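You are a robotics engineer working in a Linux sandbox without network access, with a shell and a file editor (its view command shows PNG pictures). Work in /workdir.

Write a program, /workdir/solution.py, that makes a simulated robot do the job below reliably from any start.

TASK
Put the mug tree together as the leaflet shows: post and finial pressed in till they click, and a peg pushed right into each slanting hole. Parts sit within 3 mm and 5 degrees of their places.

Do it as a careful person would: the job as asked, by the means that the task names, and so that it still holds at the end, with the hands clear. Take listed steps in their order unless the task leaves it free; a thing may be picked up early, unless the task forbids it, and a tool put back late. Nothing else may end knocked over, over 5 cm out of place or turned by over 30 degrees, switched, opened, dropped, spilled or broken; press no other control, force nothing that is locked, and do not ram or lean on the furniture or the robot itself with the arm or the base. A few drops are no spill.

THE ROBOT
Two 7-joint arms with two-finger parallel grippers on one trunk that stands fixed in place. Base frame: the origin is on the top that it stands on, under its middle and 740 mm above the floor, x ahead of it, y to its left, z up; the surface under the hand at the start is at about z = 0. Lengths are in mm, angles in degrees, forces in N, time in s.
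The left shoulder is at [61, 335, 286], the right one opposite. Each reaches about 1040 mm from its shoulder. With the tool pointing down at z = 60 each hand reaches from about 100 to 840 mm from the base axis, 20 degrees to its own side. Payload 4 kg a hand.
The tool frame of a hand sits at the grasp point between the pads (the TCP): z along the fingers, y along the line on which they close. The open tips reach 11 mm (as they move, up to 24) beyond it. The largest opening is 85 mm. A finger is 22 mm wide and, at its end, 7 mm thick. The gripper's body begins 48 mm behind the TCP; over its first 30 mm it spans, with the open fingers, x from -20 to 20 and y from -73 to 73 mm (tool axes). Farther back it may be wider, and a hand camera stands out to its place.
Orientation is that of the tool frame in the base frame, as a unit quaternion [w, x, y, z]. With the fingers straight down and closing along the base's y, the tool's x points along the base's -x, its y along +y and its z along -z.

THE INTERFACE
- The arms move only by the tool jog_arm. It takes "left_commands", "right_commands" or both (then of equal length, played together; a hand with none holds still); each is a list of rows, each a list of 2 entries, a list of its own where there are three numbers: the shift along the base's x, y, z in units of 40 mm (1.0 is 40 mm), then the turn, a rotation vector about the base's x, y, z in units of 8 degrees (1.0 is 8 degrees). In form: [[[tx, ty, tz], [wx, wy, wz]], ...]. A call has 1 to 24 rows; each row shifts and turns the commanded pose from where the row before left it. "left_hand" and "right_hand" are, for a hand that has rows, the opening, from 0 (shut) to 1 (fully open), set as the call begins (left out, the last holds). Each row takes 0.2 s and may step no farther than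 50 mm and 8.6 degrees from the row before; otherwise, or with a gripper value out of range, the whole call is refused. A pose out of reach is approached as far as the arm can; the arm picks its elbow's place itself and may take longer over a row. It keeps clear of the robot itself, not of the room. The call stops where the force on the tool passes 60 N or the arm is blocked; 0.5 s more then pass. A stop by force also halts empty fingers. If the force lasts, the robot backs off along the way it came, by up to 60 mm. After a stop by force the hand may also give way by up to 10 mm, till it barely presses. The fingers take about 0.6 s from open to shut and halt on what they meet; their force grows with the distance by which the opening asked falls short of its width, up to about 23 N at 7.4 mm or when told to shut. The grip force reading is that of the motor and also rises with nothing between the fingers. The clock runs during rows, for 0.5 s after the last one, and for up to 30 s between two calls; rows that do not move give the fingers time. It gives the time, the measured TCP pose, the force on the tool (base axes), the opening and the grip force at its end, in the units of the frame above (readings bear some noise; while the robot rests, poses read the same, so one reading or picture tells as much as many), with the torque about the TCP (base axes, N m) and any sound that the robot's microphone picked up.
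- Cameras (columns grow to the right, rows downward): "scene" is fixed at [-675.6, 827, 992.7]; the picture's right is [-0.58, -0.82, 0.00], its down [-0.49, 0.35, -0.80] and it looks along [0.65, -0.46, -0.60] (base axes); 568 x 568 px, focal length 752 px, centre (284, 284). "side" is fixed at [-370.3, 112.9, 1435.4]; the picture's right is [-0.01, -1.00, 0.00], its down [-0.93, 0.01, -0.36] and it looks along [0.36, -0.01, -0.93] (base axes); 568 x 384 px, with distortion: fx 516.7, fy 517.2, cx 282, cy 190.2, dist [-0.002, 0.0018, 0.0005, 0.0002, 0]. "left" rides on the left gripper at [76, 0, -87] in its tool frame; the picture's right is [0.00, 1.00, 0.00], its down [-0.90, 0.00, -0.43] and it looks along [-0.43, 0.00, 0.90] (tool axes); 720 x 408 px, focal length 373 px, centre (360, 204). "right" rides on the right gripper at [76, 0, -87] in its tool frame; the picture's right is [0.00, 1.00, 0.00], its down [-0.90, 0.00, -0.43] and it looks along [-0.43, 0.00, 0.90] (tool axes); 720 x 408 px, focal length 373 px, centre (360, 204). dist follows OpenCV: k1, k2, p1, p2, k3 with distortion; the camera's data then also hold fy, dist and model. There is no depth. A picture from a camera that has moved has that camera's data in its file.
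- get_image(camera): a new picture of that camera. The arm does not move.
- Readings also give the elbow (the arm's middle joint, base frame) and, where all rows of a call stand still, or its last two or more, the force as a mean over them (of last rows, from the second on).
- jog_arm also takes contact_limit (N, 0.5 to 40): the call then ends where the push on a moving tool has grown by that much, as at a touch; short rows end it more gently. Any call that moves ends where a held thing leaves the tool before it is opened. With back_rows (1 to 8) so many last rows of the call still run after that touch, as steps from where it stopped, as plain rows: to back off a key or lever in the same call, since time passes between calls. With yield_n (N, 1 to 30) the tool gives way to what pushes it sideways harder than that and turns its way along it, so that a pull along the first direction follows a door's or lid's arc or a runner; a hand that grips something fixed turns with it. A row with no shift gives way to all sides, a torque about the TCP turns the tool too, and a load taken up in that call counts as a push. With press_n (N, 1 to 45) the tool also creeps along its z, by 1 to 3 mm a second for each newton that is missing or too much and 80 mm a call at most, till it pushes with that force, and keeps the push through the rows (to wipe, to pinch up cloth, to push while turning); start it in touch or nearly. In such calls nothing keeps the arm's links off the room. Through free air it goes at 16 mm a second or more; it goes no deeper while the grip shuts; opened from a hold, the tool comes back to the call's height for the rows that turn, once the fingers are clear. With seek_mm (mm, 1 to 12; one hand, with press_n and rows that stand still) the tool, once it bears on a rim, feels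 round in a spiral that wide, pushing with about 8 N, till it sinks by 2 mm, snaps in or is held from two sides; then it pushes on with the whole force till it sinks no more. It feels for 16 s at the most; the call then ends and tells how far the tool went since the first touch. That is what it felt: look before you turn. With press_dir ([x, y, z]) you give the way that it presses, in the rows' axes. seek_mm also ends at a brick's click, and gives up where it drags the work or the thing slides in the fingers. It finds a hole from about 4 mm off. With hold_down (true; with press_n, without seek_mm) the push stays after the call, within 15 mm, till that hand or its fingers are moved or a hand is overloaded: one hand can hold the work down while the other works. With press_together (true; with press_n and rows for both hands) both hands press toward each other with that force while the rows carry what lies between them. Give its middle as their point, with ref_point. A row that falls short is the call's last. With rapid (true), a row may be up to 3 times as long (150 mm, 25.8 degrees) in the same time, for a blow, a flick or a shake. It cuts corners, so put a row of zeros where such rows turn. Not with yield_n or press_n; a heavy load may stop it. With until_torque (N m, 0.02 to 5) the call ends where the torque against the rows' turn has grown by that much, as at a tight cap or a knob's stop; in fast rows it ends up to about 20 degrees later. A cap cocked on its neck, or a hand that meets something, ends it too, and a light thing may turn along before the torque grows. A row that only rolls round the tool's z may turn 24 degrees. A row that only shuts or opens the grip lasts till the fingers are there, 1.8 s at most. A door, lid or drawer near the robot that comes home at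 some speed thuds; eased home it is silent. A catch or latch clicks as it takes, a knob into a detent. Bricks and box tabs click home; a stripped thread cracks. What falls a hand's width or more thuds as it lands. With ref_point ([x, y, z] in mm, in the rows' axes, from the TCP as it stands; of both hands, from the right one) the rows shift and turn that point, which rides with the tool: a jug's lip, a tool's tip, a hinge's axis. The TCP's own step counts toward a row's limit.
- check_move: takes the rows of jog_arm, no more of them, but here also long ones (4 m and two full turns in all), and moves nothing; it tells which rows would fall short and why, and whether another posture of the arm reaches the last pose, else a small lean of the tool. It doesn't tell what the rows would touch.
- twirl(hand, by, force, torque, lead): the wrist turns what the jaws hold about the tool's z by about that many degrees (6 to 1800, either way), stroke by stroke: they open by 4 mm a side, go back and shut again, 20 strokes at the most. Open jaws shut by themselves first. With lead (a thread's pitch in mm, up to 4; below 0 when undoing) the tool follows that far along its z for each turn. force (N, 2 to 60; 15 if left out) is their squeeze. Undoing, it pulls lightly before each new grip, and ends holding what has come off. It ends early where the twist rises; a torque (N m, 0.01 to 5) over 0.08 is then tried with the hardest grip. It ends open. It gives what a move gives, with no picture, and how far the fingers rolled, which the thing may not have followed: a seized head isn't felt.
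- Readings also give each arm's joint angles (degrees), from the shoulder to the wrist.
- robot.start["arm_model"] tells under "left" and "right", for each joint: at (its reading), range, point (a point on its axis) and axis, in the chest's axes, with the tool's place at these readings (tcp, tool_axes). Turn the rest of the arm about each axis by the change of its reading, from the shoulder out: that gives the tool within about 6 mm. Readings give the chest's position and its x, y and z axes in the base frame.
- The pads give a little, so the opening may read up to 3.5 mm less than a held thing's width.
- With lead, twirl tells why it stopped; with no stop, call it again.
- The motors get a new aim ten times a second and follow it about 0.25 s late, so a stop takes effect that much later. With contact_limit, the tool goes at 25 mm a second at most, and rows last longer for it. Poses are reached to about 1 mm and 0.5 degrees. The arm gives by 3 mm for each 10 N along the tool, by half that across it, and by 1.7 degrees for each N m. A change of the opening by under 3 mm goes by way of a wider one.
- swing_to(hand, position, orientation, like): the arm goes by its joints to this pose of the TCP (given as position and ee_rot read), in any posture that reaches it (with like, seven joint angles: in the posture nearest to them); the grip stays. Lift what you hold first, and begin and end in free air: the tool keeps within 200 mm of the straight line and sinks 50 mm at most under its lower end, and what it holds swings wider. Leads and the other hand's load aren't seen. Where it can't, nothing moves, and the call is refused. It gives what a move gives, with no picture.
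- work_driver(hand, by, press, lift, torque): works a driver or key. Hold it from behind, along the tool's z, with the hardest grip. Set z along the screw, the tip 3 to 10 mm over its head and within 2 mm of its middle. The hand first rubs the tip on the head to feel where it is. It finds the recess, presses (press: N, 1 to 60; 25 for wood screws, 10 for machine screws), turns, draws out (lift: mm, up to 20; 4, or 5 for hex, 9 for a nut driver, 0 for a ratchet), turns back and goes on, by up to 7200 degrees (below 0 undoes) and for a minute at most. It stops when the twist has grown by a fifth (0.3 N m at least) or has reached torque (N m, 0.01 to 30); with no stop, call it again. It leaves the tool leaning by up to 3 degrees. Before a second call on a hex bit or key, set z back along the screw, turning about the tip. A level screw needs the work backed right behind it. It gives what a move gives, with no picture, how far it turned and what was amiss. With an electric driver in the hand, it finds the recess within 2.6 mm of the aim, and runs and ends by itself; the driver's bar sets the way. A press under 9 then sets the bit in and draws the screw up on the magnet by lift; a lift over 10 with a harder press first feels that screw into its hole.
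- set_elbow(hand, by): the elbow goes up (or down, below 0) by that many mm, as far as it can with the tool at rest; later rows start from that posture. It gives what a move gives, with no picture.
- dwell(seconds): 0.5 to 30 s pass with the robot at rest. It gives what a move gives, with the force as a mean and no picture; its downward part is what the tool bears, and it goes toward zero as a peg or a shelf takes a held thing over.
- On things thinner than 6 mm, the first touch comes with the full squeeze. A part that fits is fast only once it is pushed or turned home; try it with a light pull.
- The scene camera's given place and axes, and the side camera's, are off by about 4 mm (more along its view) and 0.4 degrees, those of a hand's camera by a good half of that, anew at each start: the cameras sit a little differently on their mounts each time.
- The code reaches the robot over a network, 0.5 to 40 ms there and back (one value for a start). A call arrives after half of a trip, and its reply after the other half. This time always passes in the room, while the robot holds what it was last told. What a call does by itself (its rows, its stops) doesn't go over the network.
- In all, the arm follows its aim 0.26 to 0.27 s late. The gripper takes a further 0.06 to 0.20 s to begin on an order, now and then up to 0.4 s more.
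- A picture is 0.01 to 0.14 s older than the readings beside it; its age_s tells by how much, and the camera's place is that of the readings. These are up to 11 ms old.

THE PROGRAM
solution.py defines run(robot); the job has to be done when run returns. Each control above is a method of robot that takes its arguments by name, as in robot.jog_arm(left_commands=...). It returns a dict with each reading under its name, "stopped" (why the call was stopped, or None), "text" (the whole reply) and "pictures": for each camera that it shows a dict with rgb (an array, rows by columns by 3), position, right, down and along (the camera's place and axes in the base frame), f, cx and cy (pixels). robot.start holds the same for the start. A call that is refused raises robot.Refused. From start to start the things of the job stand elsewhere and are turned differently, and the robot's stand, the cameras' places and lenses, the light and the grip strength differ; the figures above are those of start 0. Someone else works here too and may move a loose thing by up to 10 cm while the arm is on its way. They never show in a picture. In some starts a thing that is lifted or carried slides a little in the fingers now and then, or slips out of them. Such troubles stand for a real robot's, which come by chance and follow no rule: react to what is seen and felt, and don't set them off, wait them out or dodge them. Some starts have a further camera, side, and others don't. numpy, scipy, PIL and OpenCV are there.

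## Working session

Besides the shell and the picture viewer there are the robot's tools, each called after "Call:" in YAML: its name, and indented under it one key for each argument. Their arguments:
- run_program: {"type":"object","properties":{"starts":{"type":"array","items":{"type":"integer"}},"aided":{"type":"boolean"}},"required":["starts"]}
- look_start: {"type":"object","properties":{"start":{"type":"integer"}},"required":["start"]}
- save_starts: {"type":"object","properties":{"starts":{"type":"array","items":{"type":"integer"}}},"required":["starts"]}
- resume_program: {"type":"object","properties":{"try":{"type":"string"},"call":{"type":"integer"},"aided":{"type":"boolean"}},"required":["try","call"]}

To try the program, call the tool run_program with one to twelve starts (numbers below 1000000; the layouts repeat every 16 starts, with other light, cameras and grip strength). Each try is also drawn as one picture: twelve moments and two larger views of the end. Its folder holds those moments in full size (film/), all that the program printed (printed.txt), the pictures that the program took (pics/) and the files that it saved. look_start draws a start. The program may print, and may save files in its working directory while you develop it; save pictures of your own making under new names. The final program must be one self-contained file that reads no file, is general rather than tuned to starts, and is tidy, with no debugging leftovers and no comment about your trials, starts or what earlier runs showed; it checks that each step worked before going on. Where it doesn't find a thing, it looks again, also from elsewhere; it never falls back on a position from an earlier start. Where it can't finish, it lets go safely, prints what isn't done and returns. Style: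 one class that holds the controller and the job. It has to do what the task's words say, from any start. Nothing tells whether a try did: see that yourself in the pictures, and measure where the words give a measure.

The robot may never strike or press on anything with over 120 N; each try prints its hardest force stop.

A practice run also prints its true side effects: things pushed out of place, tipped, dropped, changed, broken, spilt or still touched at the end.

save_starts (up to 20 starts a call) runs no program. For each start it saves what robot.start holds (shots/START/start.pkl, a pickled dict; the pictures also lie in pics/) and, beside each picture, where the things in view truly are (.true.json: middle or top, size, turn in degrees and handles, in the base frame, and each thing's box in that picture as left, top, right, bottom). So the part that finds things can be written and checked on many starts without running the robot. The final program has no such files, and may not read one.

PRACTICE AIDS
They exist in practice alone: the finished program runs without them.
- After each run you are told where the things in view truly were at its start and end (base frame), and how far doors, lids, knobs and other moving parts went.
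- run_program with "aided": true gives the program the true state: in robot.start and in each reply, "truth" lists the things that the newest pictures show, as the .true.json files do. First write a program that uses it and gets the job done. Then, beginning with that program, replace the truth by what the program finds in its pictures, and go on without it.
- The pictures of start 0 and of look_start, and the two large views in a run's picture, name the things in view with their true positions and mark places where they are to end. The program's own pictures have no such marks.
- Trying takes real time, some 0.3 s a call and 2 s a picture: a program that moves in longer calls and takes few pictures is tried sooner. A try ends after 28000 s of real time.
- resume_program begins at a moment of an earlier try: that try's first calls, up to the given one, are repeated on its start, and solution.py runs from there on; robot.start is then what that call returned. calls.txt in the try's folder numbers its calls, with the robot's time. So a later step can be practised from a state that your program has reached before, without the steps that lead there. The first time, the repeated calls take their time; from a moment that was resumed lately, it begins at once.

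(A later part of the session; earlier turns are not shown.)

```bash
cd /workdir && cat dev/job.py
```

```text
    # ---------------------------------------------------------------- looking round

    def free_hands(self):
        return [hand for hand in HANDS if hand not in self.held]

    def overview(self, hand, middle, spread, height, views):
        """A view of the table from high up near some y, from a place unlike those of the earlier views."""
        eyes = self.random.uniform((100, -spread, height), (400, spread, height + 80), (250, 3)) + middle * Y
        targets = (0.4 * eyes[:, 1:2] + 0.6 * middle) * Y + (180, 310)[len(views) % 2] * X
        ups = map(bearing, self.random.uniform(0, 360, len(eyes)))
        tools = np.array(list(map(viewpoint, eyes, targets, ups)))
        apart = cdist(eyes, [(0, 0, 0)] + [view['given'][:3, 3] for view in views]).min(1)
        self.go_to_any(hand, tools, abs(tools[:, 0, 1]) - np.minimum(apart, 250) / 150, 'look over the table')
        return self.look(hand)

    def watch(self, hand, target, distance, across, sweep=np.zeros((0, 4))):
        """A view of a point from the side, square to some directions and clear of what the other hand will sweep."""
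        ways = np.array([bearing(angle, rise) for angle in range(0, 360, 15) for rise in (8, 20, 33, 46, 60)])
        sights = np.insert(target + np.linspace(25, distance, 16)[:, None] * ways[:, None], 3, 0, 2)
        partner = np.vstack([self.arm_balls(self.other(hand), empty=True), sweep])
        upright = np.hypot(*(target - self.tree[:3, 3])[:2]) < BARREL
        ways = ways[self.room(sights, np.vstack([partner, *map(self.stand_balls, HANDS)]), ['tree'] * int(upright)) > 8]
        square = (unit(ways * (1, 1, 0)) @ unit(np.reshape(across, (-1, 3)) * (1, 1, 0)).T) ** 2
        tools = [viewpoint(target + (distance + extra) * way, target, up) for way in ways for extra in (0, 70, 160)
                 for up in (Z, -Z, np.cross(Z, way), np.cross(way, Z))]
        penalties = 2 * (ways[:, 2] ** 2 + square.sum(1))[:, None] + np.repeat((0, 0.4, 1.0), 4)
        joints, costs = self.rate(hand, np.array(tools)[:, None], self.riders(hand), 15, (), partner)
        self.swing_to_best(hand, joints, costs + penalties.ravel(), 'watch from the side')
        return self.look(hand)

    def inspect(self):
        """Look the tree over from several sides, and take stock of what sits well in its holes."""
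        views, middle = [], self.tree[:3, 3] + 160 * Z
        for hand in (2 * self.free_hands())[:2]:
            for _ in range(2 if self.done - {'post'} else 1):
                views.append(self.watch(hand, middle, 280, [view['given'][:3, 3] - middle for view in views]))
            self.park(hand)
        self.locate_tree(views, 180, learn=True)
        frames = {step: self.in_hole(views, step) for step in list(STEPS)[1:]}
        asides = [self.aside(step, frames[step]) for step in PEG_STEPS if frames[step] is not None]
        if len(asides) > 3:
            self.tree = self.tree @ rigid(turn(Z, -np.mean(asides) / np.cos(np.radians(SLANT))))
        for step, frame in frames.items():
            self.judge(step, frame)

    def survey(self):
        """Find the foot and all loose parts afresh, and map what is in the way."""
        views, middle, inspected = [], 0, False
        if self.tree is None:
            views = [self.overview(hand, self.arms[hand]['points'][0, 1], 30, 560, []) for hand in HANDS]
            foot = self.find_foot(views, self.chart(views)[1])
            self.tree = None if foot is None else rigid(at=foot)
        for name in self.loose.keys() - PEG_STEPS:
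            self.forget(name)
        for offset in (0, 0, 350, -350):
            middle = middle if self.tree is None else self.tree[1, 3]
            for hand in self.free_hands():
                self.park(self.other(hand))
                for _ in range(4):
                    views.append(self.overview(hand, middle + offset, 330, 440, views))
            self.park(hand)
            heights, ground = self.chart(views)
            if (foot := self.find_foot(views, ground)) is None:
                continue
            self.set_tree(pose(foot, Z, None if self.tree is None else self.tree[:3, 0]))
            self.locate_tree(views, learn=True)
            if 'post' in self.done and not inspected:
                self.inspect()
            elif not inspected and (frame := self.in_hole(views, 'post')) is not None:
                self.note('post', POST, frame)
            inspected = True
            complete = self.find_parts(views, ground)
            self.set_relief(heights)
            self.fence_verges()
            if complete:
                return
        if not inspected:
            raise RuntimeError('the foot is not to be found')

    # ---------------------------------------------------------------- picking up

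    def insertions(self, step, hold, tree=None):
        """Tracks that bring a part from some way out into a step's hole and draw back, at each turn about its axis."""
        tools = [spun(place, np.arange(FACET / 2, 360, FACET)) @ hold
                 for place in (self.hole(step, tree) @ rigid(at=FAR * Z), self.seat(step, tree))]
        return np.stack(tools + [backed(tools[-1])], 1)

    def rate_insertions(self, hand, step, hold, width, tracks=None):
        """Postures and costs for such tracks, with the other arm taken to be out of the way."""
        balls, tracks = STEPS[step]['shape']['balls'], self.insertions(step, hold) if tracks is None else tracks
        outside = carry(np.linalg.inv(hold), balls[balls[:, 2] > STEPS[step]['depth'] + 25])
        own = np.vstack([hand_balls(width + 20), outside])
        return self.rate(hand, tracks, own, 3, [step], self.elbow_room(self.other(hand)))

    def plan_pick(self, hand, step, name, onward):
        """Ways for a hand to take a part for a step; onward keeps the cost of putting it in with each grasp."""
        shape, frame, plans = STEPS[step]['shape'], self.loose[name]['frame'], []
        upright = name == step or frame[2, 2] > 0.95
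        if not upright and any(np.linalg.norm(self.centre(name) - place) < 25 for place in self.missed):
            return plans
        partner = (self.elbow_room if name == step else self.arm_balls)(self.other(hand))
        frames = spun(frame, np.arange(0, 360, FACET if upright else 6))
        frames = frames[upright | (abs(frames[:, 2, 1]) < 0.72)]
        tilts, lift = abs(frames[:, 2, 1]) * (not upright), LIFT * (frame[:3, 2] if upright else Z) * (name != step)
        for hold, width, cost in shape['standing' if upright else 'lying']:
            if len(plans) > 7 and min(plan['cost'] for plan in plans) < cost + 7:
                break
            opening, tools, key = width + (20 if upright else 9), frames @ hold, (hand, hold.tobytes())
            own = np.vstack([hand_balls(opening), hand_balls(width)[:12]])
            last = self.rolled(step, self.seat(step), frames) @ hold if name == step else shifted(tools, lift)
            joints, costs = self.rate(hand, np.stack([backed(tools), tools, last], 1), own, 1, [name], partner, give=5)
            costs += tilts * 130 / width
            if np.isinf(costs[best := costs.argmin()]):
                continue
            if key not in onward:
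                onward[key] = 0 if name == step else self.rate_insertions(hand, step, hold, width)[1].min()
            cost += costs[best] + min(onward[key], 10 if upright else 5)
            plans.append(dict(name=name, shape=shape, hand=hand, grasp=hold, width=width, opening=opening, lift=lift,
                              frame=frames[best], joints=joints[best], cost=cost, chances=1 + np.isfinite(onward[key])))
        return plans

    def choose(self, step):
        """Ways to take a part for a step, the best first; if there is none, a fallen part is pushed into the open."""
        names = [name for name in self.loose.keys() - STEPS if self.loose[name]['shape'] is STEPS[step]['shape']]
        names, onward = [step] if step in self.loose else sorted(names), {}
        plans = [plan for hand in HANDS for name in names for plan in self.plan_pick(hand, step, name, onward)]
        if plans:
            return sorted(plans, key=lambda plan: plan['cost'])
        self.missed = []
        for name in names:
            if name != step and self.loose[name]['frame'][2, 2] < 0.95:
                with suppress(RuntimeError):
                    self.shove(name)
                    break
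        raise RuntimeError(f'no part for the {step} was within sight and reach')

    def fetch(self, step):
        """Take a part for a step with the hand that can best put it in; gives that hand."""
        plans = self.choose(step)
        hand = plans[0]['hand']
        plans = [plan for plan in plans if plan['hand'] == hand]
        self.missed.append(self.centre(plans[0]['name']))
        self.grip(hand, plans[0]['opening'])
        joints, costs = [plan['joints'] for plan in plans], [plan['cost'] for plan in plans]
        plan = plans[self.swing_to_best(hand, joints, costs, f'take the {step}')]
        if plan['name'] == step:
            views = self.watch_hole(hand, step, plan['frame'] @ plan['grasp'], plan['opening'])
            self.locate_tree(views)
            frame = self.in_hole(views, step)
        else:
            middle = rigid(at=self.centre(plan['name']))
            (frame,), (share,) = self.fit(self.past_tree([self.look(hand)]),
                                          [body(plan['shape'], plan['frame'], middle, (3, 3, 0.7, 0.7, 0.7, 2))])
            frame = frame if share > 0.35 else None
        if frame is None:
            raise RuntimeError(f"the {plan['shape']['name']} is not where it was")
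        frame = pose(frame[:3, 3], frame[:3, 2], plan['frame'][:3, 0])
        self.take(hand, frame @ plan['grasp'], plan['width'], plan['opening'], plan['shape']['name'])
        hold = np.linalg.inv(frame) @ self.tool(hand)
        self.held[hand] = dict(plan, grasp=hold, taken=hold)
        self.forget(plan['name'])
        self.missed.pop()
        if plan['name'] != step:
            self.jog(hand, shifted(self.aim[hand], 0.35 * plan['lift']), step=5)
            self.jog(hand, shifted(self.aim[hand], 0.65 * plan['lift']), step=15)
            self.measure(hand, [self.look(hand)])
        return hand

    def take(self, hand, tool, width, opening, what):
        """Go in to a pose along the fingers, and close them there on something of this width."""
        try:
            self.jog(hand, backed(tool), **{hand + '_hand': opening / 85})
            self.jog(hand, tool, step=10, contact_limit=8)
            if self.now['stopped']:
                self.shift(hand, -1.5 * tool[:3, 2])
            if abs(self.grip(hand, 0) - width + 1) > 4:
                raise RuntimeError(f'the fingers missed the {what}')
        except RuntimeError:
            self.release(hand, opening)
            raise

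    def carried(self, hand):
        return self.tool(hand) @ np.linalg.inv(self.held[hand]['grasp'])

    def off_pads(self, hand, frame):
        """By how much the held part, if it were at this pose, would miss the pads."""
        shape, opening = self.held[hand]['shape'], self.opening(hand)
        heights = np.arange(shape['length'])
        x, _, z = carry(np.linalg.inv(self.tool(hand)) @ frame, heights[:, None] * Z).T
        beside = np.maximum(np.abs([x, z - tip_reach(opening) + 19]) - [[11], [19]], 0)
        return max(0, (np.hypot(np.hypot(*beside), opening / 2) - girth(shape, heights)).min())

    def measure(self, hand, views, tilt=None, hasty=False):
        """See how the part sits between the fingers; given a doubt of the tree's tilt, also how the tree stands."""
        part, before, clear, fits = self.held[hand], self.carried(hand), self.past_tree(views), []
        taken = self.tool(hand) @ np.linalg.inv(part['taken'])
        slips = [(shifted(taken, -slip * Z), 1.5) for slip in (0, 7, -7, 14, -14, 21, 28)]
        for frame, widen in [(before, 0.5), (before, 4)] + slips:
            guess = body(part['shape'], frame, self.tool(hand), (2.5, 0.7, 2.5, 1.5, 5, 1.5))
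            bodies = [self.search(clear, dict(guess, views=clear), widen, int(100 + 120 * widen))[0]]
            frames, shares = self.fit(views, bodies + ([self.tree_body(tilt)] if tilt else []), (5, 3, 1.5, 0.8))
            shift, spin = np.linalg.norm(gap(before, frames[0]), axis=1)
            fits.append((shares[0] - self.off_pads(hand, frames[0]) / 10 - (shift + spin) / 400, frames, shares))
            if hasty or fits[-1][0] > 0.66:
                break
        _, frames, shares = max(fits, key=lambda fit: fit[0])
        if shares[0] < 0.3:
            raise RuntimeError(f"the {part['shape']['name']} is not to be seen in the hand")
        part['grasp'] = np.linalg.inv(pose(frames[0][:3, 3], frames[0][:3, 2], before[:3, 0])) @ self.tool(hand)
        if tilt:
            if shares[1] < 0.3:
                raise RuntimeError('the tree is not where it was')
            self.set_tree(frames[1])

    def lanes(self, name):
        """Shifts along the table by which a fallen part can be pushed, and how much room it has after each."""
        balls, along = self.balls[name], self.loose[name]['frame'][:3, 2] * (1, 1, 0)
        ways = along * self.random.choice((-1, 1), (500, 1))
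        ways += self.random.normal(0, 1, (500, 3)) * self.random.choice((0.1, 2), (500, 1))
        shifts = unit(ways * (1, 1, 0)) * self.random.uniform(20, 100, (500, 1))
        path = balls + np.multiply.outer(np.linspace(0, 1, 7), np.insert(shifts, 3, 0, 1))[:, :, None]
        stands, skip = np.vstack([self.stand_balls(hand) for hand in HANDS]), [name, 'table']
        room = self.room(path, stands, skip)
        above = self.room(path[-1, :, :, None] + np.outer((0, 40, 80), (0, 0, 1, 0.3)), stands, skip)
        inland = path[-1, :, :, 0].min(1) > min(balls[:, 0].min(), 20) - 1
        keep = inland & (room.min(0) > min(room[0, 0], 0) - 3)
        return shifts[keep], above[keep].clip(-10, 30).mean(1)

    def shove(self, name):
        """Push a fallen part that is hard to take out into the open, with the shut fingers."""
        (shifts, openness), own, count = self.lanes(name), hand_balls(0), 6000
        if not len(shifts):
            raise RuntimeError(f'the {name} is boxed in')
        lane, aside = self.random.integers(len(shifts), size=count), self.random.uniform(-9, 9, (count, 1))
        ways, centre, balls = unit(shifts[lane]), self.centre(name), self.balls[name]
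        tools = nudge(self.random.normal(0, 30, (count, 6)) * (0, 0, 0, 1, 1, 0))
        tools = tools @ spun(pose(0 * Z, -Z), self.random.uniform(0, 360, count))
        tools[:, :3, 3] = centre - 160 * ways + aside * np.cross(Z, ways) - (tip_reach(0) - 4) * tools[:, :3, 2]
        low = carry(tools, own) @ (0, 0, 1, -1)
        tools[:, 2, 3] += max(3, centre[2] - 5) - low.min(1)
        for _ in range(8):
            tips = carry(tools, own[own[:, 2] > -20]).reshape(-1, 4)
            gaps = (cdist(tips[:, :3], balls[:, :3]) - balls[:, 3] - tips[:, 3:]).reshape(count, -1).min(1)
            tools[:, :3, 3] += (gaps[:, None] - 4) * ways
        pushes = np.hstack([shifts[lane] + 4 * ways, 0 * ways])
        moves = [nudge(share * pushes) @ tools for share in np.linspace(0, 1, 6)]
        tracks = np.stack([backed(tools), *moves, backed(moves[-1])], 1)
        along = ways @ self.loose[name]['frame'][:3, 2]
        penalties = 4 * along ** 2 * (1 - along ** 2) + abs(aside[:, 0]) / 10 + tools[:, 2, 2] - openness[lane] / 6
        usable = np.flatnonzero((gaps < 6) & (own[low.argmin(1), 2] > 10))
        for chunk, hand in itertools.product(np.array_split(usable[np.argsort(penalties[usable])], 12), HANDS):
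            joints, costs = self.rate(hand, tracks[chunk], own, 1, [name, 'table'])
            if np.isfinite(costs).any():
                self.grip(hand, 0)
                track = tracks[chunk[self.swing_to_best(hand, joints, costs + penalties[chunk], f'push the {name}')]]
                try:
                    self.jog(hand, track[1], step=10, contact_limit=6)
                    return self.lead(hand, track[-2], step=10, contact_limit=6)
                finally:
                    self.release(hand, 0)
        raise RuntimeError(f'the {name} is out of reach')

    def lay_down(self, hand):
        """Lay the held part on an open spot of the table, where either hand can take it afresh."""
        own, part = self.riders(hand), self.held[hand]
        spots = self.tree[:3, 3] + self.random.uniform((-20, -300, 0), (220, 300, 0), (1200, 3))
        pitches = self.random.choice((0, 0, 15), len(spots))
        tools = np.array([pose(spot, bearing(self.random.uniform(0, 360), pitch), way * Z) @ part['grasp']
                          for spot, pitch, way in zip(spots, pitches, itertools.cycle((1, -1)))])
        tools[:, 2, 3] += 1 - (carry(tools, own) @ (0, 0, 1, -1)).min(1)
        tracks = np.stack([shifted(tools, LIFT * Z), tools, backed(tools)], 1)
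        joints, costs = self.rate(hand, tracks, own, 25, ['table'])
        costs += pitches / 15 + tools[:, 2, 2] + abs(spots[:, 1] - self.tree[1, 3]) / 300
        self.lead(hand, tools[self.swing_to_best(hand, joints, costs, 'lay the part down')], step=12, contact_limit=5)
        self.release(hand, part['opening'])

    # ---------------------------------------------------------------- turning the tree

    def effort(self, trees):
        """For poses of the tree, how hard the worst of the open peg holes is to reach."""
        steps, (hold, width, _) = [step for step in PEG_STEPS if step not in self.filled()], PEG['standing'][0]
        tracks = np.vstack([self.insertions(step, hold, tree) for tree in trees for step in steps])
        self.balls['tree'] = carry(trees[0], TRUNK['balls'])
        costs = np.min([self.rate_insertions(hand, steps[0], hold, width, tracks)[1] for hand in HANDS], 0)
        self.set_tree(self.tree)
        return costs.reshape(len(trees), len(steps), -1).min(2).max(1)

    def best_stand(self):
        """The turn and the shift of the tree that bring its open holes within easy reach."""
        angles = np.array(sorted(range(-90, 90, 15), key=abs))
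        stands = np.vstack([self.stand_balls(hand) for hand in HANDS])
        for shift in [0 * X] + [35 * bearing(angle) for angle in range(0, 360, 60)]:
            tree = shifted(self.tree, shift)
            if shift.any() and self.room(carry(shifted(tree, 8 * Z), FOOT['balls']), stands, ['tree', 'table']) < 0:
                continue
            costs = self.effort(spun(tree, angles)) + 0.3 * (angles != 0) + abs(angles) / 600
            if np.isfinite(costs.min()):
                return angles[costs.argmin()], shift
        raise RuntimeError('the holes of the post are out of reach')

    def turn_tree(self):
        """Lift the tree by its neck and set it down turned, if some hole is hard to reach as it stands."""
        if self.effort([self.tree])[0] < (3 if self.done - {'post'} else 1.4):
            return
        angle, shift = self.best_stand()
        if not angle and not shift.any():
            return
        grips = spun(pose(self.tree[:3, 3] + (TOP - 2) * Z, -Z), np.arange(0, 360, 30))
        moves = [shifted(grips @ rigid(turn(Z, -share * angle)), share * shift) for share in np.linspace(0, 1, 4)]
        tracks = np.stack([backed(grips), *moves, backed(moves[-1])], 1)
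        rated = {hand: self.rate(hand, tracks, hand_balls(44), 3, ['tree']) for hand in self.free_hands()}
        hand = min(rated, key=lambda hand: rated[hand][1].min())
        self.grip(hand, 44)
        first = grips[self.swing_to_best(hand, *rated[hand], 'turn the tree')]
        self.locate_tree([self.look(hand)])
        self.take(hand, rigid(first[:3, :3], self.tree[:3, 3] + (TOP - 2) * Z), 29, 44, 'neck of the post')
        hold, raised = np.linalg.inv(self.tool(hand)) @ self.tree, shifted(self.aim[hand], 4 * Z)
        try:
            self.jog(hand, raised, shifted(raised @ rigid(turn(Z, -angle)), shift), step=18)
            self.shift(hand, -5 * Z, step=2)
            self.set_tree(self.tool(hand) @ hold)
        finally:
            self.release(hand, 44)
        self.inspect()

    # ---------------------------------------------------------------- putting in

    def rolled(self, step, place, frames):
        """A place in or before a step's hole at the rolls nearest to those of some poses; a peg has an edge down."""
        x = frames[:, :3, 0] @ place[:3, :3]
        rolls = np.degrees(np.arctan2(x[:, 1], x[:, 0]))
        return spun(place, FACET * (rolls // FACET + 0.5) if step in PEG_STEPS else rolls)

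    def holding_at(self, hand, step, place):
        """The nearest tool pose that has the held part at such a place."""
        return self.rolled(step, place, self.carried(hand)[None])[0] @ self.held[hand]['grasp']

    def lined_up(self, hand, step, out):
        """The tool pose that has the part so far before its hole; a peg is aimed high, whence it slides down in."""
        return self.holding_at(hand, step, self.hole(step) @ rigid(at=(0.4 * (step in PEG_STEPS), 0, out)))

    def watch_hole(self, hand, step, home, opening):
        """Set the other camera where it sees from the side how a hand goes to a home pose; gives both views."""
        own, hole = self.look(hand), self.hole(step)
        across = hole[:3, 2] if step in PEG_STEPS else own['given'][:3, 3] - hole[:3, 3]
        sweep = np.vstack([carry(tool, hand_balls(opening)) for tool in (home, backed(home))])
        return [own, self.watch(self.other(hand), carry(hole, 25 * Z), 190, across, sweep)]

    def both_views(self, at_once=False):
        if not at_once:
            self.call('dwell', seconds=0.5)
        return [self.view(hand, self.robot.get_image(camera=hand)['pictures'][hand]) for hand in HANDS]

    def offer(self, hand, step):
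        """Bring the part just before its hole and line it up by sight."""
        part = self.held[hand]
        self.swing_to_best(hand, *self.rate_insertions(hand, step, part['grasp'], part['width']), f'put in the {step}')
        home = self.lined_up(hand, step, -STEPS[step]['depth'])
        self.measure(hand, self.watch_hole(hand, step, home, part['opening']), 0.1)
        for _ in range(3):
            self.jog(hand, self.lined_up(hand, step, NEAR), step=10, contact_limit=6)
            self.measure(hand, self.both_views(), 0.1)
            shift, spin = gap(self.tool(hand), self.lined_up(hand, step, NEAR))
            if np.linalg.norm(shift) < 3 and np.linalg.norm(spin) < 2:
                break
        self.jog(hand, self.lined_up(hand, step, NEAR), step=10)

    def press(self, hand, step):
        """Press the post or the finial down; tells whether it clicked."""
        self.heard = ''
        for depth in (self.short_of(step, self.carried(hand)) + 2.5, 2, 2):
            if self.shift(hand, -depth * Z, step=3, contact_limit=12) or 'snap' in self.heard:
                break
        self.shift(hand, np.clip(self.now[hand + '_force'][2] / 2 - 1, 0, 8) * Z)
        return 'snap' in self.heard

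    def enter(self, hand, step):
        """Slide a peg half-way in; tells whether it went in, rather than push the tree before it."""
        self.jog(hand, self.lined_up(hand, step, -ENTRY), step=4)
        before = self.tree
        try:
            self.measure(hand, self.both_views(at_once=True), 1.0, hasty=True)
        except RuntimeError:
            return False
        tip, pushed = self.tip(hand, step), np.linalg.norm((self.hole(step) - self.hole(step, before))[:3, 3])
        self.set_tree(pose(self.tree[:3, 3] * (1, 1, 0), Z, self.tree[:3, 0]))
        return np.hypot(*tip[:2]) < 2.5 and tip[2] < 3 - ENTRY and pushed < 4

    def slide(self, hand, step):
        """Slide a peg home and lower it to its angle of rest, without lingering; tells whether it went in."""
        if self.tip(hand, step)[2] > 3 - ENTRY and not self.enter(hand, step):
            return False
        shares = (0.4, 1) if self.short_of(step, self.carried(hand)) > 3 else (1,)
        places = [self.rest(step, share) @ rigid(at=-0.4 * Z) for share in shares]
        self.jog(hand, *(self.holding_at(hand, step, place) for place in places), step=12)
        return True

    def insert(self, hand, step):
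        """Put the held part right into its hole and let go, drawing back and aiming anew where it catches."""
        try:
            for _ in range(5):
                if not self.inside(hand, step):
                    self.offer(hand, step)
                if (self.slide if step in PEG_STEPS else self.press)(hand, step):
                    return self.release(hand, self.held[hand]['opening'])
                self.draw_out(hand, step)
                self.locate_tree(self.both_views())
            raise RuntimeError(f'the {step} will not go in')
        except RuntimeError:
            if part := self.held.get(hand):
                if np.linalg.norm(self.tip(hand, step)) < 2 * FAR:
                    self.draw_out(hand, step)
                part['chances'] -= 1
                if part['chances'] < 1:
                    self.lay_down(hand)
            raise

    def tip(self, hand, step):
        """Where the held part's tip is, in the frame of a step's hole."""
        return carry(np.linalg.inv(self.hole(step)), self.carried(hand)[:3, 3])

    def inside(self, hand, step):
        tip = self.tip(hand, step)
        return np.hypot(*tip[:2]) < 15 and -30 < tip[2] < 0

    def draw_out(self, hand, step):
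        self.shift(hand, max(FAR - self.tip(hand, step)[2], 0) * self.hole(step)[:3, 2], step=3)

    def carry_out(self, step):
        """One step of the leaflet, from picking up its part to seeing how it sits."""
        if step in PEG_STEPS and step not in self.loose:
            self.turn_tree()
        hand = next(iter(self.held), None) or self.fetch(step)
        self.insert(hand, step)
        self.done.add(step)
        self.set_tree(self.tree)
        if step in PEG_STEPS:
            views = self.both_views()
            self.locate_tree(views)
            self.judge(step, self.in_hole(views, step), doubt=0.35)
        self.stand_back()
        if step not in PEG_STEPS or step not in self.filled() or self.done >= set(PEG_STEPS):
            self.inspect()

    # ---------------------------------------------------------------- the job

    def stand_back(self):
        """Bring both hands out of the way, keeping hold of a part that is carried."""
        for hand in HANDS:
            if self.opening(hand) < 5:
                self.grip(hand, 20)
        if self.tree is None:
            for hand in HANDS:
                self.shift(hand, max(10, 400 - self.tool(hand)[2, 3]) * Z, step=45)
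            before_stands = [self.stand_balls(hand) + (320, 0, 0, 100) for hand in HANDS]
            balls = np.vstack([*map(self.arm_balls, HANDS), *before_stands])
            low, high = (balls[:, :2] - balls[:, 3:]).min(0) - 20, (balls[:, :2] + balls[:, 3:]).max(0) + 20
            self.fence(high[0], low[1], high[1])
            return
        self.park_both()
        for hand in self.free_hands():
            if self.opening(hand) < 80:
                self.grip(hand, 85)

    def next_step(self, attempts):
        """The first step that is left, or else the first that the part in a hand is good for."""
        left = [step for step in STEPS if step not in self.done and attempts[step] < 6]
        for part in self.held.values():
            left = [step for step in left if STEPS[step]['shape'] is part['shape'] and step not in self.loose]
        return left[0] if left else None

    def assemble(self):
        setbacks, attempts = Counter(), Counter()
        while len(self.done) < len(STEPS) and max(setbacks.values(), default=0) < 10:
            try:
                self.stand_back()
                self.survey()
                while step := self.next_step(attempts):
                    self.carry_out(step)
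                    attempts[step] += 1
                break
            except (RuntimeError, self.robot.Refused) as failure:
                print(f'Looking again, since {failure}.')
                setbacks[len(self.done)] += 1
        for action in [partial(self.lay_down, hand) for hand in self.held] + [self.stand_back]:
            try:
                action()
            except (RuntimeError, self.robot.Refused) as failure:
                print(f'Could not clear away, since {failure}.')
        missing = [step for step in STEPS if step not in self.done]
        print(f"Not done: {', '.join(missing)}." if missing else 'The mug tree is put together.')
```

```bash
cd /workdir && cat dev/head.py dev/shapes.py dev/core.py
```

```text
"""Puts the mug tree together: the post, three pairs of pegs and the finial, in the leaflet's order.

The hand cameras map the table and find each part by its outline. One hand takes a part and offers it to its hole
while the other hand's camera watches from the side; after each step the program looks at how the part sits.
Lengths are in mm and angles in degrees; poses are 4 x 4 matrices, and balls are rows of x, y, z and radius.
"""
import itertools
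from collections import Counter
from contextlib import suppress
from functools import partial

import cv2
import numpy as np
from scipy import ndimage
from scipy.sparse.csgraph import shortest_path
from scipy.spatial.distance import cdist
from scipy.spatial.transform import Rotation

HANDS = ('left', 'right')
OUTWARD = dict(left=1, right=-1)
X, Y, Z = np.eye(3)
BACK, LIFT = 55.0, 70.0  # how far the fingers draw back from a grasp, and lift what they have taken
FAR, NEAR, ENTRY = 30.0, 5.0, 9.0  # a part's two halts before its hole, and a peg's halt inside it
CELL = 5.0  # the mesh of the table's map
CELLS = np.stack(np.meshgrid(np.arange(-100, 750, CELL), np.arange(-1150, 1150, CELL), 0, indexing='ij'), 3)[:, :, 0]
CAMERA_AT = np.array([76.0, 0.0, -87.0])
CAMERA_AXES = Rotation.from_matrix([[0, -0.9028, -0.43], [1, 0, 0], [0, -0.43, 0.9028]]).as_matrix()


def unit(v):
    v = np.asarray(v, float)
    return v / np.maximum(np.linalg.norm(v, axis=-1, keepdims=True), 1e-12)


def turn(axis, degrees):
    return Rotation.from_rotvec(unit(axis) * np.radians(degrees)).as_matrix()


def bearing(azimuth, elevation=0.0):
    a, e = np.radians(azimuth), np.radians(elevation)
    return np.array([np.cos(a) * np.cos(e), np.sin(a) * np.cos(e), np.sin(e)])


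def pose(at, z=Z, x=None):
    """A 4 x 4 pose at a point, with its z as given and its x as near to x as can be."""
    z = unit(z)
    x = np.asarray(x if x is not None else X if abs(z[0]) < 0.9 else Y, float)
    x = unit(x - z * (x @ z))
    return rigid(np.column_stack([x, np.cross(z, x), z]), at)


def rigid(rotation=np.eye(3), at=(0, 0, 0)):
    out = np.eye(4)
    out[:3, :3], out[:3, 3] = rotation, at
    return out


def shifted(frame, by):
    return rigid(at=by) @ frame


def carry(frames, points):
    """Points (or balls: x, y, z, radius) of a frame, in the frame that it is given in."""
    points = np.asarray(points, float)
    moved = points[..., :3] @ np.swapaxes(frames[..., :3, :3], -1, -2)
    moved = moved + (frames[..., None, :3, 3] if frames.ndim > 2 else frames[:3, 3])
    if points.shape[-1] == 3:
        return moved
    return np.concatenate([moved, np.broadcast_to(points[..., 3:], moved.shape[:-1] + (1,))], -1)


def gap(a, b):
    """The shift (mm) and the rotation vector (degrees) that lead from pose a to pose b."""
    return b[:3, 3] - a[:3, 3], Rotation.from_matrix(b[:3, :3] @ a[:3, :3].T).as_rotvec(degrees=True)


def rod(a, b, radius):
    count = int(np.linalg.norm(np.subtract(b, a)) / (0.8 * radius)) + 2
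    return np.column_stack([np.linspace(a, b, count), np.full(count, radius)])


def block(frame, low, high):
    """A box as the planes (outward normal, offset) that bound it."""
    normals = np.vstack([frame[:3, :3].T, -frame[:3, :3].T])
    return np.column_stack([normals, normals @ frame[:3, 3] + np.concatenate([high, np.negative(low)])])


def tip_reach(opening):
    return 24.0 - 13.0 * (opening / 85.0) ** 2


def hand_balls(opening):
    """Balls that cover the gripper, its cameras and the wrist, in the tool's frame."""
    half, tip = opening / 2, tip_reach(opening)
    finger = [(x, half + y, tip - back, r) for x in (-7, 0, 7)
              for y, back, r in ((3.5, 4, 4), (3.8, 12, 4.5), (4.5, 21, 5), (6, 31, 6.5))]
    finger += [(0, half + 9, tip - 48, 16), (0, half / 2 + 31, tip / 2 - 56, 18),
               (0, 46 + half / 4, -80, 19), (0, 20, -70, 22), (-42, 10, -98, 25), (58, 22, -152, 27)]
    finger = np.array(finger, float)
    body = [(81, 0, -98, 24), (50, 0, -112, 14)] + [(0, 0, z, 43) for z in range(-120, -260, -33)]
    return np.vstack([finger, finger * (1, -1, 1, 1), body])


def nudge(by):
    """Small changes of pose, each a shift (mm) and a rotation vector (degrees)."""
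    out = np.tile(np.eye(4), by.shape[:-1] + (1, 1))
    out[..., :3, :3], out[..., :3, 3] = Rotation.from_rotvec(by[..., 3:], degrees=True).as_matrix(), by[..., :3]
    return out


def spun(frame, angles):
    """A pose turned about its own z by each of the angles."""
    return frame @ nudge(np.outer(angles, np.eye(6)[5]))


def backed(tools):
    return tools @ rigid(at=-BACK * Z)


def grasp(height, lean):
    """The tool's pose in the frame of a part, which it takes from above at a height, leaning toward the part's x."""
    return rigid(turn(X, 180) @ turn(Y, -lean), height * Z)


def pinch(height, lean, width, depth):
    """Such a grasp with the ends of the fingers alone, which reach only by a depth past the part's axis."""
    corner = np.array([-7 * np.sign(lean * (90 - abs(lean))), 0, tip_reach(width) - 4])
    return shifted(grasp(height, lean), np.sign(lean) * (4 - depth) * X) @ rigid(at=-corner)


def viewpoint(eye, target, up):
    """The tool pose whose camera sees the target from the eye, in the upper middle of its picture."""
    camera = pose(eye, target - eye, np.cross(target - eye, up)) @ rigid(turn(X, -8))
    return camera @ np.linalg.inv(rigid(CAMERA_AXES, CAMERA_AT))


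def ramp(value, zero, one):
    return np.clip((value - zero) / (one - zero), 0, 1)


def girth(shape, heights):
    return np.interp(heights, *shape['profile'], left=-1, right=-1)


def turned(name, wood, profile):
    """A part off the lathe, from the (height, radius) corners of its profile; its z runs up from its lower end."""
    corners = np.array([(profile[0][0], 0), *profile, (profile[-1][0], 0)], float)
    rings = np.vstack([np.column_stack([np.linspace(a, b, count), np.tile(unit(b - a), (count, 1))])
                       for a, b in zip(corners, corners[1:]) for count in [int(np.linalg.norm(b - a) / 1.5) + 2]])
    height, radius, rise, spread = rings.T[..., None, None]
    spokes = np.array([bearing(angle) for angle in range(0, 361, 6)])
    length = corners[-1, 0]
    shape = dict(name=name, wood=wood, profile=corners[1:-1].T, length=length, rims=np.zeros((0, 9)),
                 skin=np.concatenate([radius * spokes + height * Z, rise * spokes - spread * Z], 2))
    heights = np.arange(4, length - 3, max(6, length / 25))
    radii = np.minimum(girth(shape, heights), np.minimum(heights, length - heights) + 3).clip(0, 22)
    disc = [(*(ring * spoke + 11 * Z), 12) for ring in (35, 55) for spoke in spokes[1::2] if ring < corners[1, 1]]
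    return dict(shape, balls=np.vstack([np.column_stack([heights[:, None] * Z, radii]), *disc]))


def graspable(shape, height, width, leans, places, best_lean):
    """The shape with the ways to take it (grasp, width, cost): at a height as it stands, at some places as it lies."""
    lying = [(pinch(at, lean, across, depth), across,
              k / 2 + abs(abs(lean) - best_lean) / 50 + (lean < 0) / 2 + 18 / depth - 2)
             for k, (at, across) in enumerate(places) for depth in (min(0.425 * across, 13), min(0.275 * across, 8.5))
             for lean in [*range(35, 120, 10), *range(-65, -150, -10)]]
    return dict(shape, standing=[(grasp(height, lean), width, 0.1 * k) for k, lean in enumerate(leans)],
                lying=sorted(lying, key=lambda way: way[2]))


def drilled(shape, holes, radius):
    """The shape with the rims of holes (poses at their mouths): points, tangents and the surface's normals."""
    rims = [shape['rims']]
    for hole in holes:
        points = carry(hole, [radius * bearing(angle) for angle in range(0, 360, 10)])
        normals = np.tile(Z, (len(points), 1))
        if hole[2, 2] < 0.99:
            for _ in range(4):
                points += hole[:3, 2] * (BARREL - np.hypot(*points[:, :2].T))[:, None]
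            normals = unit(points * (1, 1, 0))
        rims.append(np.hstack([points, unit(np.roll(points, 1, 0) - np.roll(points, -1, 0)), normals]))
    return dict(shape, rims=np.vstack(rims))


def outline(shape, eye):
    """The points of a shape's outline as seen from the eye, the ways that lead off the wood, and which are rims."""
    skin = shape['skin']
    facing = (skin[..., 3:] * (eye - skin[..., :3])).sum(2)
    found = []
    for a, b in ((np.s_[1:], np.s_[:-1]), (np.s_[:, 1:], np.s_[:, :-1])):
        cut = facing[a] * facing[b] < 0
        share = facing[a][cut] / (facing[a][cut] - facing[b][cut])
        found.append(skin[a][cut] + share[:, None] * (skin[b][cut] - skin[a][cut]))
    edge, rims = np.vstack(found), shape['rims']
    rims = rims[(unit(eye - rims[:, :3]) * rims[:, 6:]).sum(1) > 0.3]
    rims = np.hstack([rims[:, :3], np.cross(rims[:, 3:6], unit(eye - rims[:, :3]))])
    steps = np.geomspace(1.5, 260, 70)
    kept = []
    for points, ahead in ((edge, np.append(steps, -steps)), (rims, steps)):
        ray = points[:, None, :3] + unit(eye - points[:, None, :3]) * ahead[:, None]
        kept.append(points[~(np.hypot(ray[..., 0], ray[..., 1]) < girth(shape, ray[..., 2]) - 0.2).any(1)])
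    return np.vstack(kept), np.repeat([False, True], [len(points) for points in kept])


def body(shape, frame, pivot, doubt):
    """A shape at a pose that may be off by a doubt: shifts (mm) along and turns (degrees) about the pivot's axes."""
    return dict(shape=shape, frame=frame, pivot=pivot, doubt=np.array(doubt, float))


def displaced(part, by):
    pivot = part['pivot'] @ nudge(by)
    return dict(part, pivot=pivot, frame=pivot @ np.linalg.inv(part['pivot']) @ part['frame'])


# The kit, as heights above the table in the finished tree or above a part's lower end.
LEAFLET_HEIGHT, LEAFLET_LEAN, VERGE_HEIGHT = 270.0, 27.0, 230.0
BARREL, SLANT, TOP = 19.0, 35.0, 246.0
# A peg hangs loosely in its hole, by the least angle on an edge between two facets of its tenon and by the most on a
# facet. While the tree is touched, the pegs in it creep from edge to facet. A peg's x points to one of its facets.
FACET, EDGE_SAG, MOST_LEAN = 30.0, 3.4, 4.45
FOOT_PROFILE = [(0, 62), (3, 66), (11.7, 66), (15.1, 63.5), (16.8, 59.5), (22, 22)]
STEM_PROFILE = [(22.01, 21), (27, 22), (33, 18), (44, 13.7), (56, 13.7), (71, 17), (75, 19), (109.5, 19), (116, 14.4),
                (120, 14.4), (126, 19), (163.5, 19), (170, 14.4), (174, 14.4), (181, 19), (217, 19), (223.6, 14.6),
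                (TOP, 13.5)]
FOOT = turned('foot', 'cherry', FOOT_PROFILE)
TRUNK = turned('tree', 'cherry', FOOT_PROFILE + STEM_PROFILE)
POST = turned('post', 'cherry', [(0, 8.5), (1, 9.7), (16, 9.7)] + [(z - 6, radius) for z, radius in STEM_PROFILE])
PEG = turned('peg', 'maple', [(0, 3.8), (1, 4.75), (22, 4.75), (29, 6.5), (70, 6.5), (75, 5.5), (80, 8), (85, 8),
                              (89, 3.5)])
FINIAL = turned('finial', 'maple', [(0, 3.9), (1, 4.85), (10, 4.85), (10.01, 12.5), (13, 12.5), (17, 8.7), (24, 14),
                                    (36, 14), (47, 1.5)])
POST = graspable(POST, 198, 38, (15, 0, 30, 45), [(138, 38), (86, 38)], 70)
PEG = graspable(PEG, 76, 16, (30, 45, 15), [(82, 16), (62, 13), (35, 13), (12, 9.5)], 45)
FINIAL = graspable(FINIAL, 44, 28, (30, 15, 45, 0), [(30, 28)], 50)

# The leaflet's steps in their order: the part, its hole's mouth in the tree, and the hole's depth and radius.
STEPS = {'post': dict(shape=POST, hole=rigid(at=22 * Z), depth=16.0, radius=10.0)}
STEPS.update({
    f'{level} peg {1 + side}': dict(
        shape=PEG, hole=pose(BARREL * bearing(angle) + (97.4 + 54 * k) * Z, bearing(angle, SLANT), Z),
        depth=17.4, radius=4.9)
    for k, level in enumerate(('lower', 'middle', 'upper')) for side, angle in enumerate((60 * k, 60 * k + 180))})
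STEPS['finial'] = dict(shape=FINIAL, hole=rigid(at=TOP * Z), depth=10.0, radius=4.9)
PEG_STEPS = [step for step in STEPS if STEPS[step]['shape'] is PEG]


class MugTree:
    """Drives both arms and does the job. A step that cannot be done raises a RuntimeError, and is tried afresh."""

    def __init__(self, robot):
        self.robot, self.now = robot, robot.start
        self.random = np.random.default_rng(1)
        self.arms = {hand: self.read_arm(hand) for hand in HANDS}
        self.aim = {hand: self.tool(hand) for hand in HANDS}
        self.trail = {hand: self.joints(hand) for hand in HANDS}
        self.mount = {hand: np.eye(4) for hand in HANDS}
        self.balls = {'mast': np.vstack([rod((0, 0, 110), (-260, 0, 1000), 28), [(0, 0, z, 57) for z in (8, 26, 44)]])}
        self.solids = {'table': np.array([[0, 0, 1.0, 0]]), 'plate': block(np.eye(4), (-115, -27, 88), (77, 27, 111)),
                       'behind the mast': block(pose(110 * Z, (-260, 0, 890)), (-2000, -20, -500), (0, 20, 2000))}
        self.heard, self.table_tint, self.relief, self.leaflets = '', {}, None, None
        self.bare, self.paper, self.boards = np.zeros((3, *CELLS.shape[:2]), bool)
        self.tree, self.done, self.loose, self.held, self.missed = None, set(), {}, {}, []
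        self.bounds, self.board_turn = np.zeros(3), 0.0
        self.mount_doubt = np.diag(np.tile([1.5, 1.5, 3.5, 0.2, 0.2, 0.2], 2) ** 2)

    # ---------------------------------------------------------------- kinematics

    def read_arm(self, hand):
        """The arm's model, restated for all joints at zero."""
        model = self.robot.start['arm_model'][hand]
        chest = rigid(np.transpose(self.now['chest axes']), self.now['chest position'])
        tool = rigid(Rotation.from_matrix(np.transpose(model['tool_axes'])).as_matrix(), model['tcp'])
        arm = dict(points=carry(chest, model['point']), axes=unit(model['axis']) @ chest[:3, :3].T, tool=chest @ tool)
        tool, points, axes = self.forward(arm, -np.array([model['at']]))
        return dict(points=points[0], axes=axes[0], tool=tool[0], limits=np.array(model['range']))

    @staticmethod
    def forward(arm, joints):
        """Tool poses, joint points and joint axes for rows of joint angles."""
        link, points, axes = np.tile(np.eye(4), (len(joints), 1, 1)), [], []
        for point, axis, angle in zip(arm['points'], arm['axes'], np.radians(joints).T):
            points.append(link[:, :3, :3] @ point + link[:, :3, 3])
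            axes.append(link[:, :3, :3] @ axis)
            link[:, :3, :3] = link[:, :3, :3] @ Rotation.from_rotvec(angle[:, None] * axis).as_matrix()
            link[:, :3, 3] = points[-1] - link[:, :3, :3] @ point
        return link @ arm['tool'], np.stack(points, 1), np.stack(axes, 1)

    def converge(self, hand, joints, goals, steps=5):
        """The nearest joint angles that reach the goals, and which of them do."""
        joints = np.array(joints, float)
        for _ in range(steps):
            tool, points, axes = self.forward(self.arms[hand], joints)
            twist = Rotation.from_matrix(goals[..., :3, :3] @ tool[:, :3, :3].transpose(0, 2, 1)).as_rotvec()
            error = np.hstack([(goals[..., :3, 3] - tool[:, :3, 3]) / 300, twist])
< truncated lines 295-331 >
... 2, 1], -way * m[:, 2, 0])])

        bend = signs[3] * np.arccos((first * second).sum(1))
        joints = np.degrees(np.vstack([np.column_stack([euler(shoulder, a), bend, euler(wrist, b)])
                                       for a in (1, -1) for b in (1, -1)])) * signs
        keep = self.slack(hand, joints) > -3
        index, joints = np.tile(index, 4)[keep], joints[keep]
        if len(index):
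            joints, keep = self.converge(hand, joints, goals[index], 4)
            keep &= self.slack(hand, joints) > 0
            index, joints = index[keep], joints[keep]
        return index, joints

    # ---------------------------------------------------------------- clearance

    def tool(self, hand):
        w, x, y, z = self.now[hand + '_ee_rot']
        return rigid(Rotation.from_quat([x, y, z, w]).as_matrix(), self.now[hand + '_position'])

    def joints(self, hand):
        return np.array(self.now[hand + '_joint angles'], float)

    def opening(self, hand):
        return self.now[hand + '_opening']

    def link_balls(self, hand, joints):
        """Tool poses, and balls that cover the arm from above its shoulder to its wrist."""
        tool, points, _ = self.forward(self.arms[hand], joints)
        radii = [56, 52, 50, 50, 50, 52, 56, 66, 52, 46, 46, 46, 48, 58]
        centres = np.concatenate([np.linspace(points[:, 1], points[:, 3], 9, axis=1)[:, 1:],
                                  np.linspace(points[:, 3], points[:, 5], 7, axis=1)[:, 1:]], 1)
        return tool, np.concatenate([centres, np.tile(radii, (len(joints), 1))[..., None]], 2)

    def stand_balls(self, hand):
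        x, y, top = self.arms[hand]['points'][0, :2].tolist() + [self.arms[hand]['points'][1, 2]]
        return np.vstack([rod((x, y, 0), (x, y, 170), 50), [(x - 20, y, 40, 48), (x, y, 220, 58), (x, y, top, 70)]])

    def elbow_room(self, hand):
        """Balls over an arm's shoulder that the other arm has to leave free if this one is to move about."""
        shoulder = self.arms[hand]['points'][1]
        return rod(shoulder, shoulder + 350 * Z, 90)

    def riders(self, hand):
        """Balls that cover the hand and what it carries, in the tool's frame."""
        part = self.held.get(hand)
        load = [carry(np.linalg.inv(part['grasp']), part['shape']['balls'])] if part else []
        return np.vstack([hand_balls(self.opening(hand)), *load])

    def arm_balls(self, hand, empty=False):
        links = self.link_balls(hand, self.joints(hand)[None])[1][0]
        own = hand_balls(self.opening(hand)) if empty else self.riders(hand)
        return np.vstack([links, carry(self.tool(hand), own)])

    @staticmethod
    def other(hand):
        return HANDS[hand == 'left']

    def room(self, balls, fixed, skip=()):
        """The least distance of each row of balls from the fixed balls and the known things."""
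        fixed = np.vstack([fixed] + [b for name, b in self.balls.items() if name not in skip])
        flat = balls.reshape(-1, 4)
        near = np.concatenate([(cdist(part[:, :3], fixed[:, :3]) - fixed[:, 3]).min(1)
                               for part in np.array_split(flat, len(flat) // 4000 + 1)])
        for name, planes in self.solids.items():
            if name not in skip:
                near = np.minimum(near, (flat[:, :3] @ planes[:, :3].T - planes[:, 3]).max(1))
        if self.relief is not None:
            above = np.maximum(flat[:, 2] - LEAFLET_HEIGHT - 2 * CELL, 0)
            cells = (flat[:, :3] - above[:, None] * Z - CELLS[0, 0]) / CELL
            beside = ndimage.map_coordinates(self.relief, cells.T, order=1, mode='nearest')
            near = np.minimum(near, np.hypot(beside, above))
        return (near - flat[:, 3]).reshape(balls.shape[:-1]).min(-1)

    def hand_room(self, hand, tools, own, skip=(), partner=None):
        """Room round balls that ride on the tool; partner stands for the other arm, if not as it is now."""
        partner = self.arm_balls(self.other(hand)) if partner is None else partner
        return self.room(carry(tools, own), np.vstack([partner] + [self.stand_balls(h) for h in HANDS]), skip)

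    def link_room(self, hand, joints, own, partner=None):
        """Room round the arm's links, and between the upper arm and what rides on the tool."""
        other = self.other(hand)
        partner = self.arm_balls(other) if partner is None else partner
        tool, links = self.link_balls(hand, joints)
        rider = carry(tool, own[own[:, 3] > 8])
        apart = np.linalg.norm(rider[:, :, None, :3] - links[:, None, :6, :3], axis=3)
        apart = (apart - rider[:, :, None, 3] - links[:, None, :6, 3]).min((1, 2))
        return np.minimum(apart, self.room(links, np.vstack([partner, self.stand_balls(other)])))

    def best_postures(self, hand, tracks, own, partner=None):
        """For tracks (rows of tool poses that follow each other by jogs): the best first posture and its cost."""
        costs, best = np.full(len(tracks), np.inf), np.zeros((len(tracks), 7))
        index, first = self.postures(hand, tracks[:, 0])
        joints, cost = first, np.zeros(len(index))
        for k in range(tracks.shape[1]):
            if not len(index):
                return best, costs
            joints, reached = self.converge(hand, joints, tracks[index, k], 5 if k else 1)
            slack, room = self.slack(hand, joints), self.link_room(hand, joints, own, partner)
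            cost = np.maximum(cost, 4 / (np.maximum(slack, 0) + 3) + 15 / np.clip(room, 1, 80))
            keep = reached & (slack > 0) & (room > 12)
            index, first, joints, cost = index[keep], first[keep], joints[keep], cost[keep]
        if len(index):
            elbow = self.forward(self.arms[hand], first)[1][:, 3, 2]
            cost += (710 - elbow) / 500 + np.abs(first - self.joints(hand)).sum(1) / 700
            order = np.argsort(-cost)
            costs[index[order]], best[index[order]] = cost[order], first[order]
        return best, costs

    # ---------------------------------------------------------------- motion

    def call(self, control, **arguments):
        """Use one of the robot's controls, and keep track of its aims, its sounds and what it holds."""
        self.now = getattr(self.robot, control)(**arguments)
        self.heard += ''.join(line for line in self.now['text'].splitlines() if line.startswith('heard'))
        if self.now['stopped']:
            self.aim = {hand: self.tool(hand) for hand in HANDS}
        for hand in [hand for hand in self.held if self.opening(hand) < 5]:
            raise RuntimeError(f"the {self.held.pop(hand)['shape']['name']} has slipped out of the fingers")
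        return self.now['stopped']

    def route(self, hand, goal, effort):
        """Postures that lead to the goal by straight lines in joint space, well clear of everything."""
        own, partner = self.riders(hand), self.arm_balls(self.other(hand))
        count, spread, margin, tries = ((0, 0, 25, 20), (120, 20, 22, 80), (400, 35, 14, 250))[effort]

        def measure(joints):
            tools, links = self.link_balls(hand, joints)
            balls = np.concatenate([carry(tools, own), links[:, 3:]], 1)
            room = np.minimum(self.hand_room(hand, tools, own, (), partner), self.link_room(hand, joints, own, partner))
            return room, (balls[..., 2] - balls[..., 3]).min(1)

        def free(joints):
            room, height = measure(joints)
            away = cdist(joints, ends, 'chebyshev')
            need = np.minimum(margin, (end_room - 2 + 0.3 * away).min(1))
            floor = np.minimum(280 if self.relief is None else 185, (end_height - 15 + 0.7 * away).min(1))
            return (room > need) & (height > floor)

        ends = np.array([self.joints(hand), goal])
        end_room, end_height = measure(ends)
        exits = [shifted(tool, far * unit(way)) for tool in self.forward(self.arms[hand], ends)[0] for far in (90, 220)
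                 for way in (Z, -tool[:3, 2], Z - tool[:3, 2], Z + Y * OUTWARD[hand], Y * OUTWARD[hand])]
        exits = self.converge(hand, np.repeat(ends, 10, 0), np.array(exits))[0]
        first, last = (self.random.choice(np.vstack([end, more]), count) for end, more in zip(ends, np.split(exits, 2)))
        between = first + self.random.uniform(-0.3, 1.3, (count, 1)).clip(0, 1) * (last - first)
        between += self.random.normal(0, spread, (count, 7)) * self.random.uniform(0.1, 1, (count, 1))
        nodes = np.vstack([exits, self.trail[hand], between])
        nodes = nodes[self.slack(hand, nodes) > -2]
        nodes = np.vstack([ends, nodes[free(nodes)]])
        weights = nodes * (1, 1.5, 1, 1.5, 0.7, 1, 0.4)
        graph, clear = cdist(weights, weights) ** 1.2 + 120, set()
        blocked = np.zeros(len(nodes))
        for _ in range(tries):
            costs = graph * (1 + 0.05 * (blocked + blocked[:, None]))
            length, before = shortest_path(costs, 'D', indices=1, return_predecessors=True)
            if np.isinf(length[0]):
                break
            path = [0]
            while path[-1] != 1:
                path.append(before[path[-1]])
            for a, b in zip(path, path[1:]):
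                if (a, b) not in clear:
                    line = np.linspace(nodes[a], nodes[b], int(np.abs(nodes[a] - nodes[b]).max() / 2) + 3)
                    if not (free(line[1::4]).all() and free(line).all()):
                        graph[a, b] = graph[b, a] = np.inf
                        blocked[[a, b]] += 1
                        break
                    clear.add((a, b))
            else:
                return nodes[path]
        return None

    def swing(self, hand, path):
        """Swing along a path of postures, in shorter swings where the arm refuses; tells whether it kept to it."""
        here, ahead, self.trail[hand] = path[0], list(path[1:]), path
        while ahead:
            span = np.abs(ahead[0] - here).max()
            if span < 100:
                (tool,), (points,), _ = self.forward(self.arms[hand], ahead[0][None])
                x, y, z, w = Rotation.from_matrix(tool[:3, :3]).as_quat().tolist()
                try:
                    if self.call('swing_to', hand=hand, position=tool[:3, 3].tolist(), orientation=[w, x, y, z],
                                 like=ahead[0].tolist()):
                        raise RuntimeError(self.now['stopped'])
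                    self.aim[hand], here = tool, ahead.pop(0)
                    if np.linalg.norm(points[3] - self.now[hand + '_elbow']) > 30:
                        return False
                    continue
                except self.robot.Refused:
                    if span < 20:
                        return False
            ahead.insert(0, here + (ahead[0] - here) / max(2, span // 100 + 1))
        return True

    def lead(self, hand, *goals, step=30.0, **options):
        """Lead the tool straight through some poses, in rows of about a step (mm); tells why it stopped, if it did."""
        rows = []
        for goal in goals:
            shift, spin = gap(self.aim[hand], goal)
            count = int(max(np.linalg.norm(shift) / step, np.linalg.norm(spin) / min(8, max(step / 3, 1)))) + 1
            rows += [[(shift / count / 40).tolist(), (spin / count / 8).tolist()]] * count
            self.aim[hand] = goal
        for first in range(0, len(rows), 24):
            if self.call('jog_arm', **{hand + '_commands': rows[first:first + 24]}, **options):
                break
        return self.now['stopped']

    def shift(self, hand, by, **options):
        return self.lead(hand, shifted(self.aim[hand], by), **options)

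    def jog(self, hand, *goals, **options):
        """Lead the tool through poses that it has to reach; a touch just before the last one is let pass."""
        stopped = self.lead(hand, *goals, **options)
        shift, spin = gap(self.tool(hand), goals[-1])
        if np.linalg.norm(shift) > 5 or np.linalg.norm(spin) > 3:
            self.aim[hand] = self.tool(hand)
            raise RuntimeError(stopped or f'the {hand} hand falls short')

    def grip(self, hand, opening):
        self.lead(hand, self.aim[hand], **{hand + '_hand': min(1.0, opening / 85)})
        return self.opening(hand)

    def release(self, hand, opening):
        """Open the fingers and draw them back."""
        self.held.pop(hand, None)
        self.grip(hand, opening)
        self.lead(hand, backed(self.aim[hand]), step=12)

    def rate(self, hand, tracks, own, margin, skip=(), partner=None, give=0.0):
        """The best first posture for each track, and a cost that is steep below a margin and infinite past its give."""
        joints, costs, room = np.zeros((len(tracks), 7)), np.full(len(tracks), np.inf), np.full(len(tracks), np.inf)
        for k in np.argsort(tracks[..., 2, 3].mean(0)):
            if np.any(clear := room > margin - give):
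                room[clear] = np.minimum(room[clear], self.hand_room(hand, tracks[clear, k], own, skip, partner))
        if np.any(clear := room > margin - give):
            joints[clear], costs[clear] = self.best_postures(hand, tracks[clear], own, partner)
        return joints, costs + 5 / np.clip(room - margin + 2, 2, 40) + 2 * np.maximum(margin - room, 0)

    def swing_to_best(self, hand, joints, costs, purpose):
        """Swing to the cheapest of some postures, favouring those that there is an easy way to; gives its number."""
        order = [k for k in np.argsort(costs) if np.isfinite(costs[k])]
        for _, effort, k in sorted((costs[k] + 0.6 * effort, effort, k) for effort, count in enumerate((24, 8, 3))
                                   for k in order[:count]):
            if (path := self.route(hand, joints[k], effort)) is not None and self.swing(hand, path):
                return k
        raise RuntimeError(f'the {hand} arm finds no way to {purpose}')

    def go_to_any(self, hand, tools, penalties, purpose):
        joints, costs = self.rate(hand, np.array(tools)[:, None], self.riders(hand), 20)
        self.swing_to_best(hand, joints, costs + penalties, purpose)

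    def park(self, hand):
        """Bring a hand up and out to its own side of the work."""
        middle, side = 0 if self.tree is None else self.tree[1, 3], OUTWARD[hand]
        spots = list(itertools.product((240, 320), (220, 290, 360), (430, 500), range(0, 360, 45)))
        tools = [pose((x, middle + side * out, z), -Z, bearing(angle)) for x, out, z, angle in spots]
        if np.abs(np.array(tools) - self.tool(hand)).max((1, 2)).min() < 2 and self.tool(hand)[2, 2] < -0.99:
            return
        self.go_to_any(hand, tools, [(360 - out) / 200 for _, out, _, _ in spots], 'stand aside')

    def park_both(self):
        """Park the higher hand first, unless the other arm is in its way."""
        higher = max(HANDS, key=lambda hand: self.tool(hand)[2, 3])
        with suppress(RuntimeError):
            self.park(higher)
        self.park(self.other(higher))
        self.park(higher)
```

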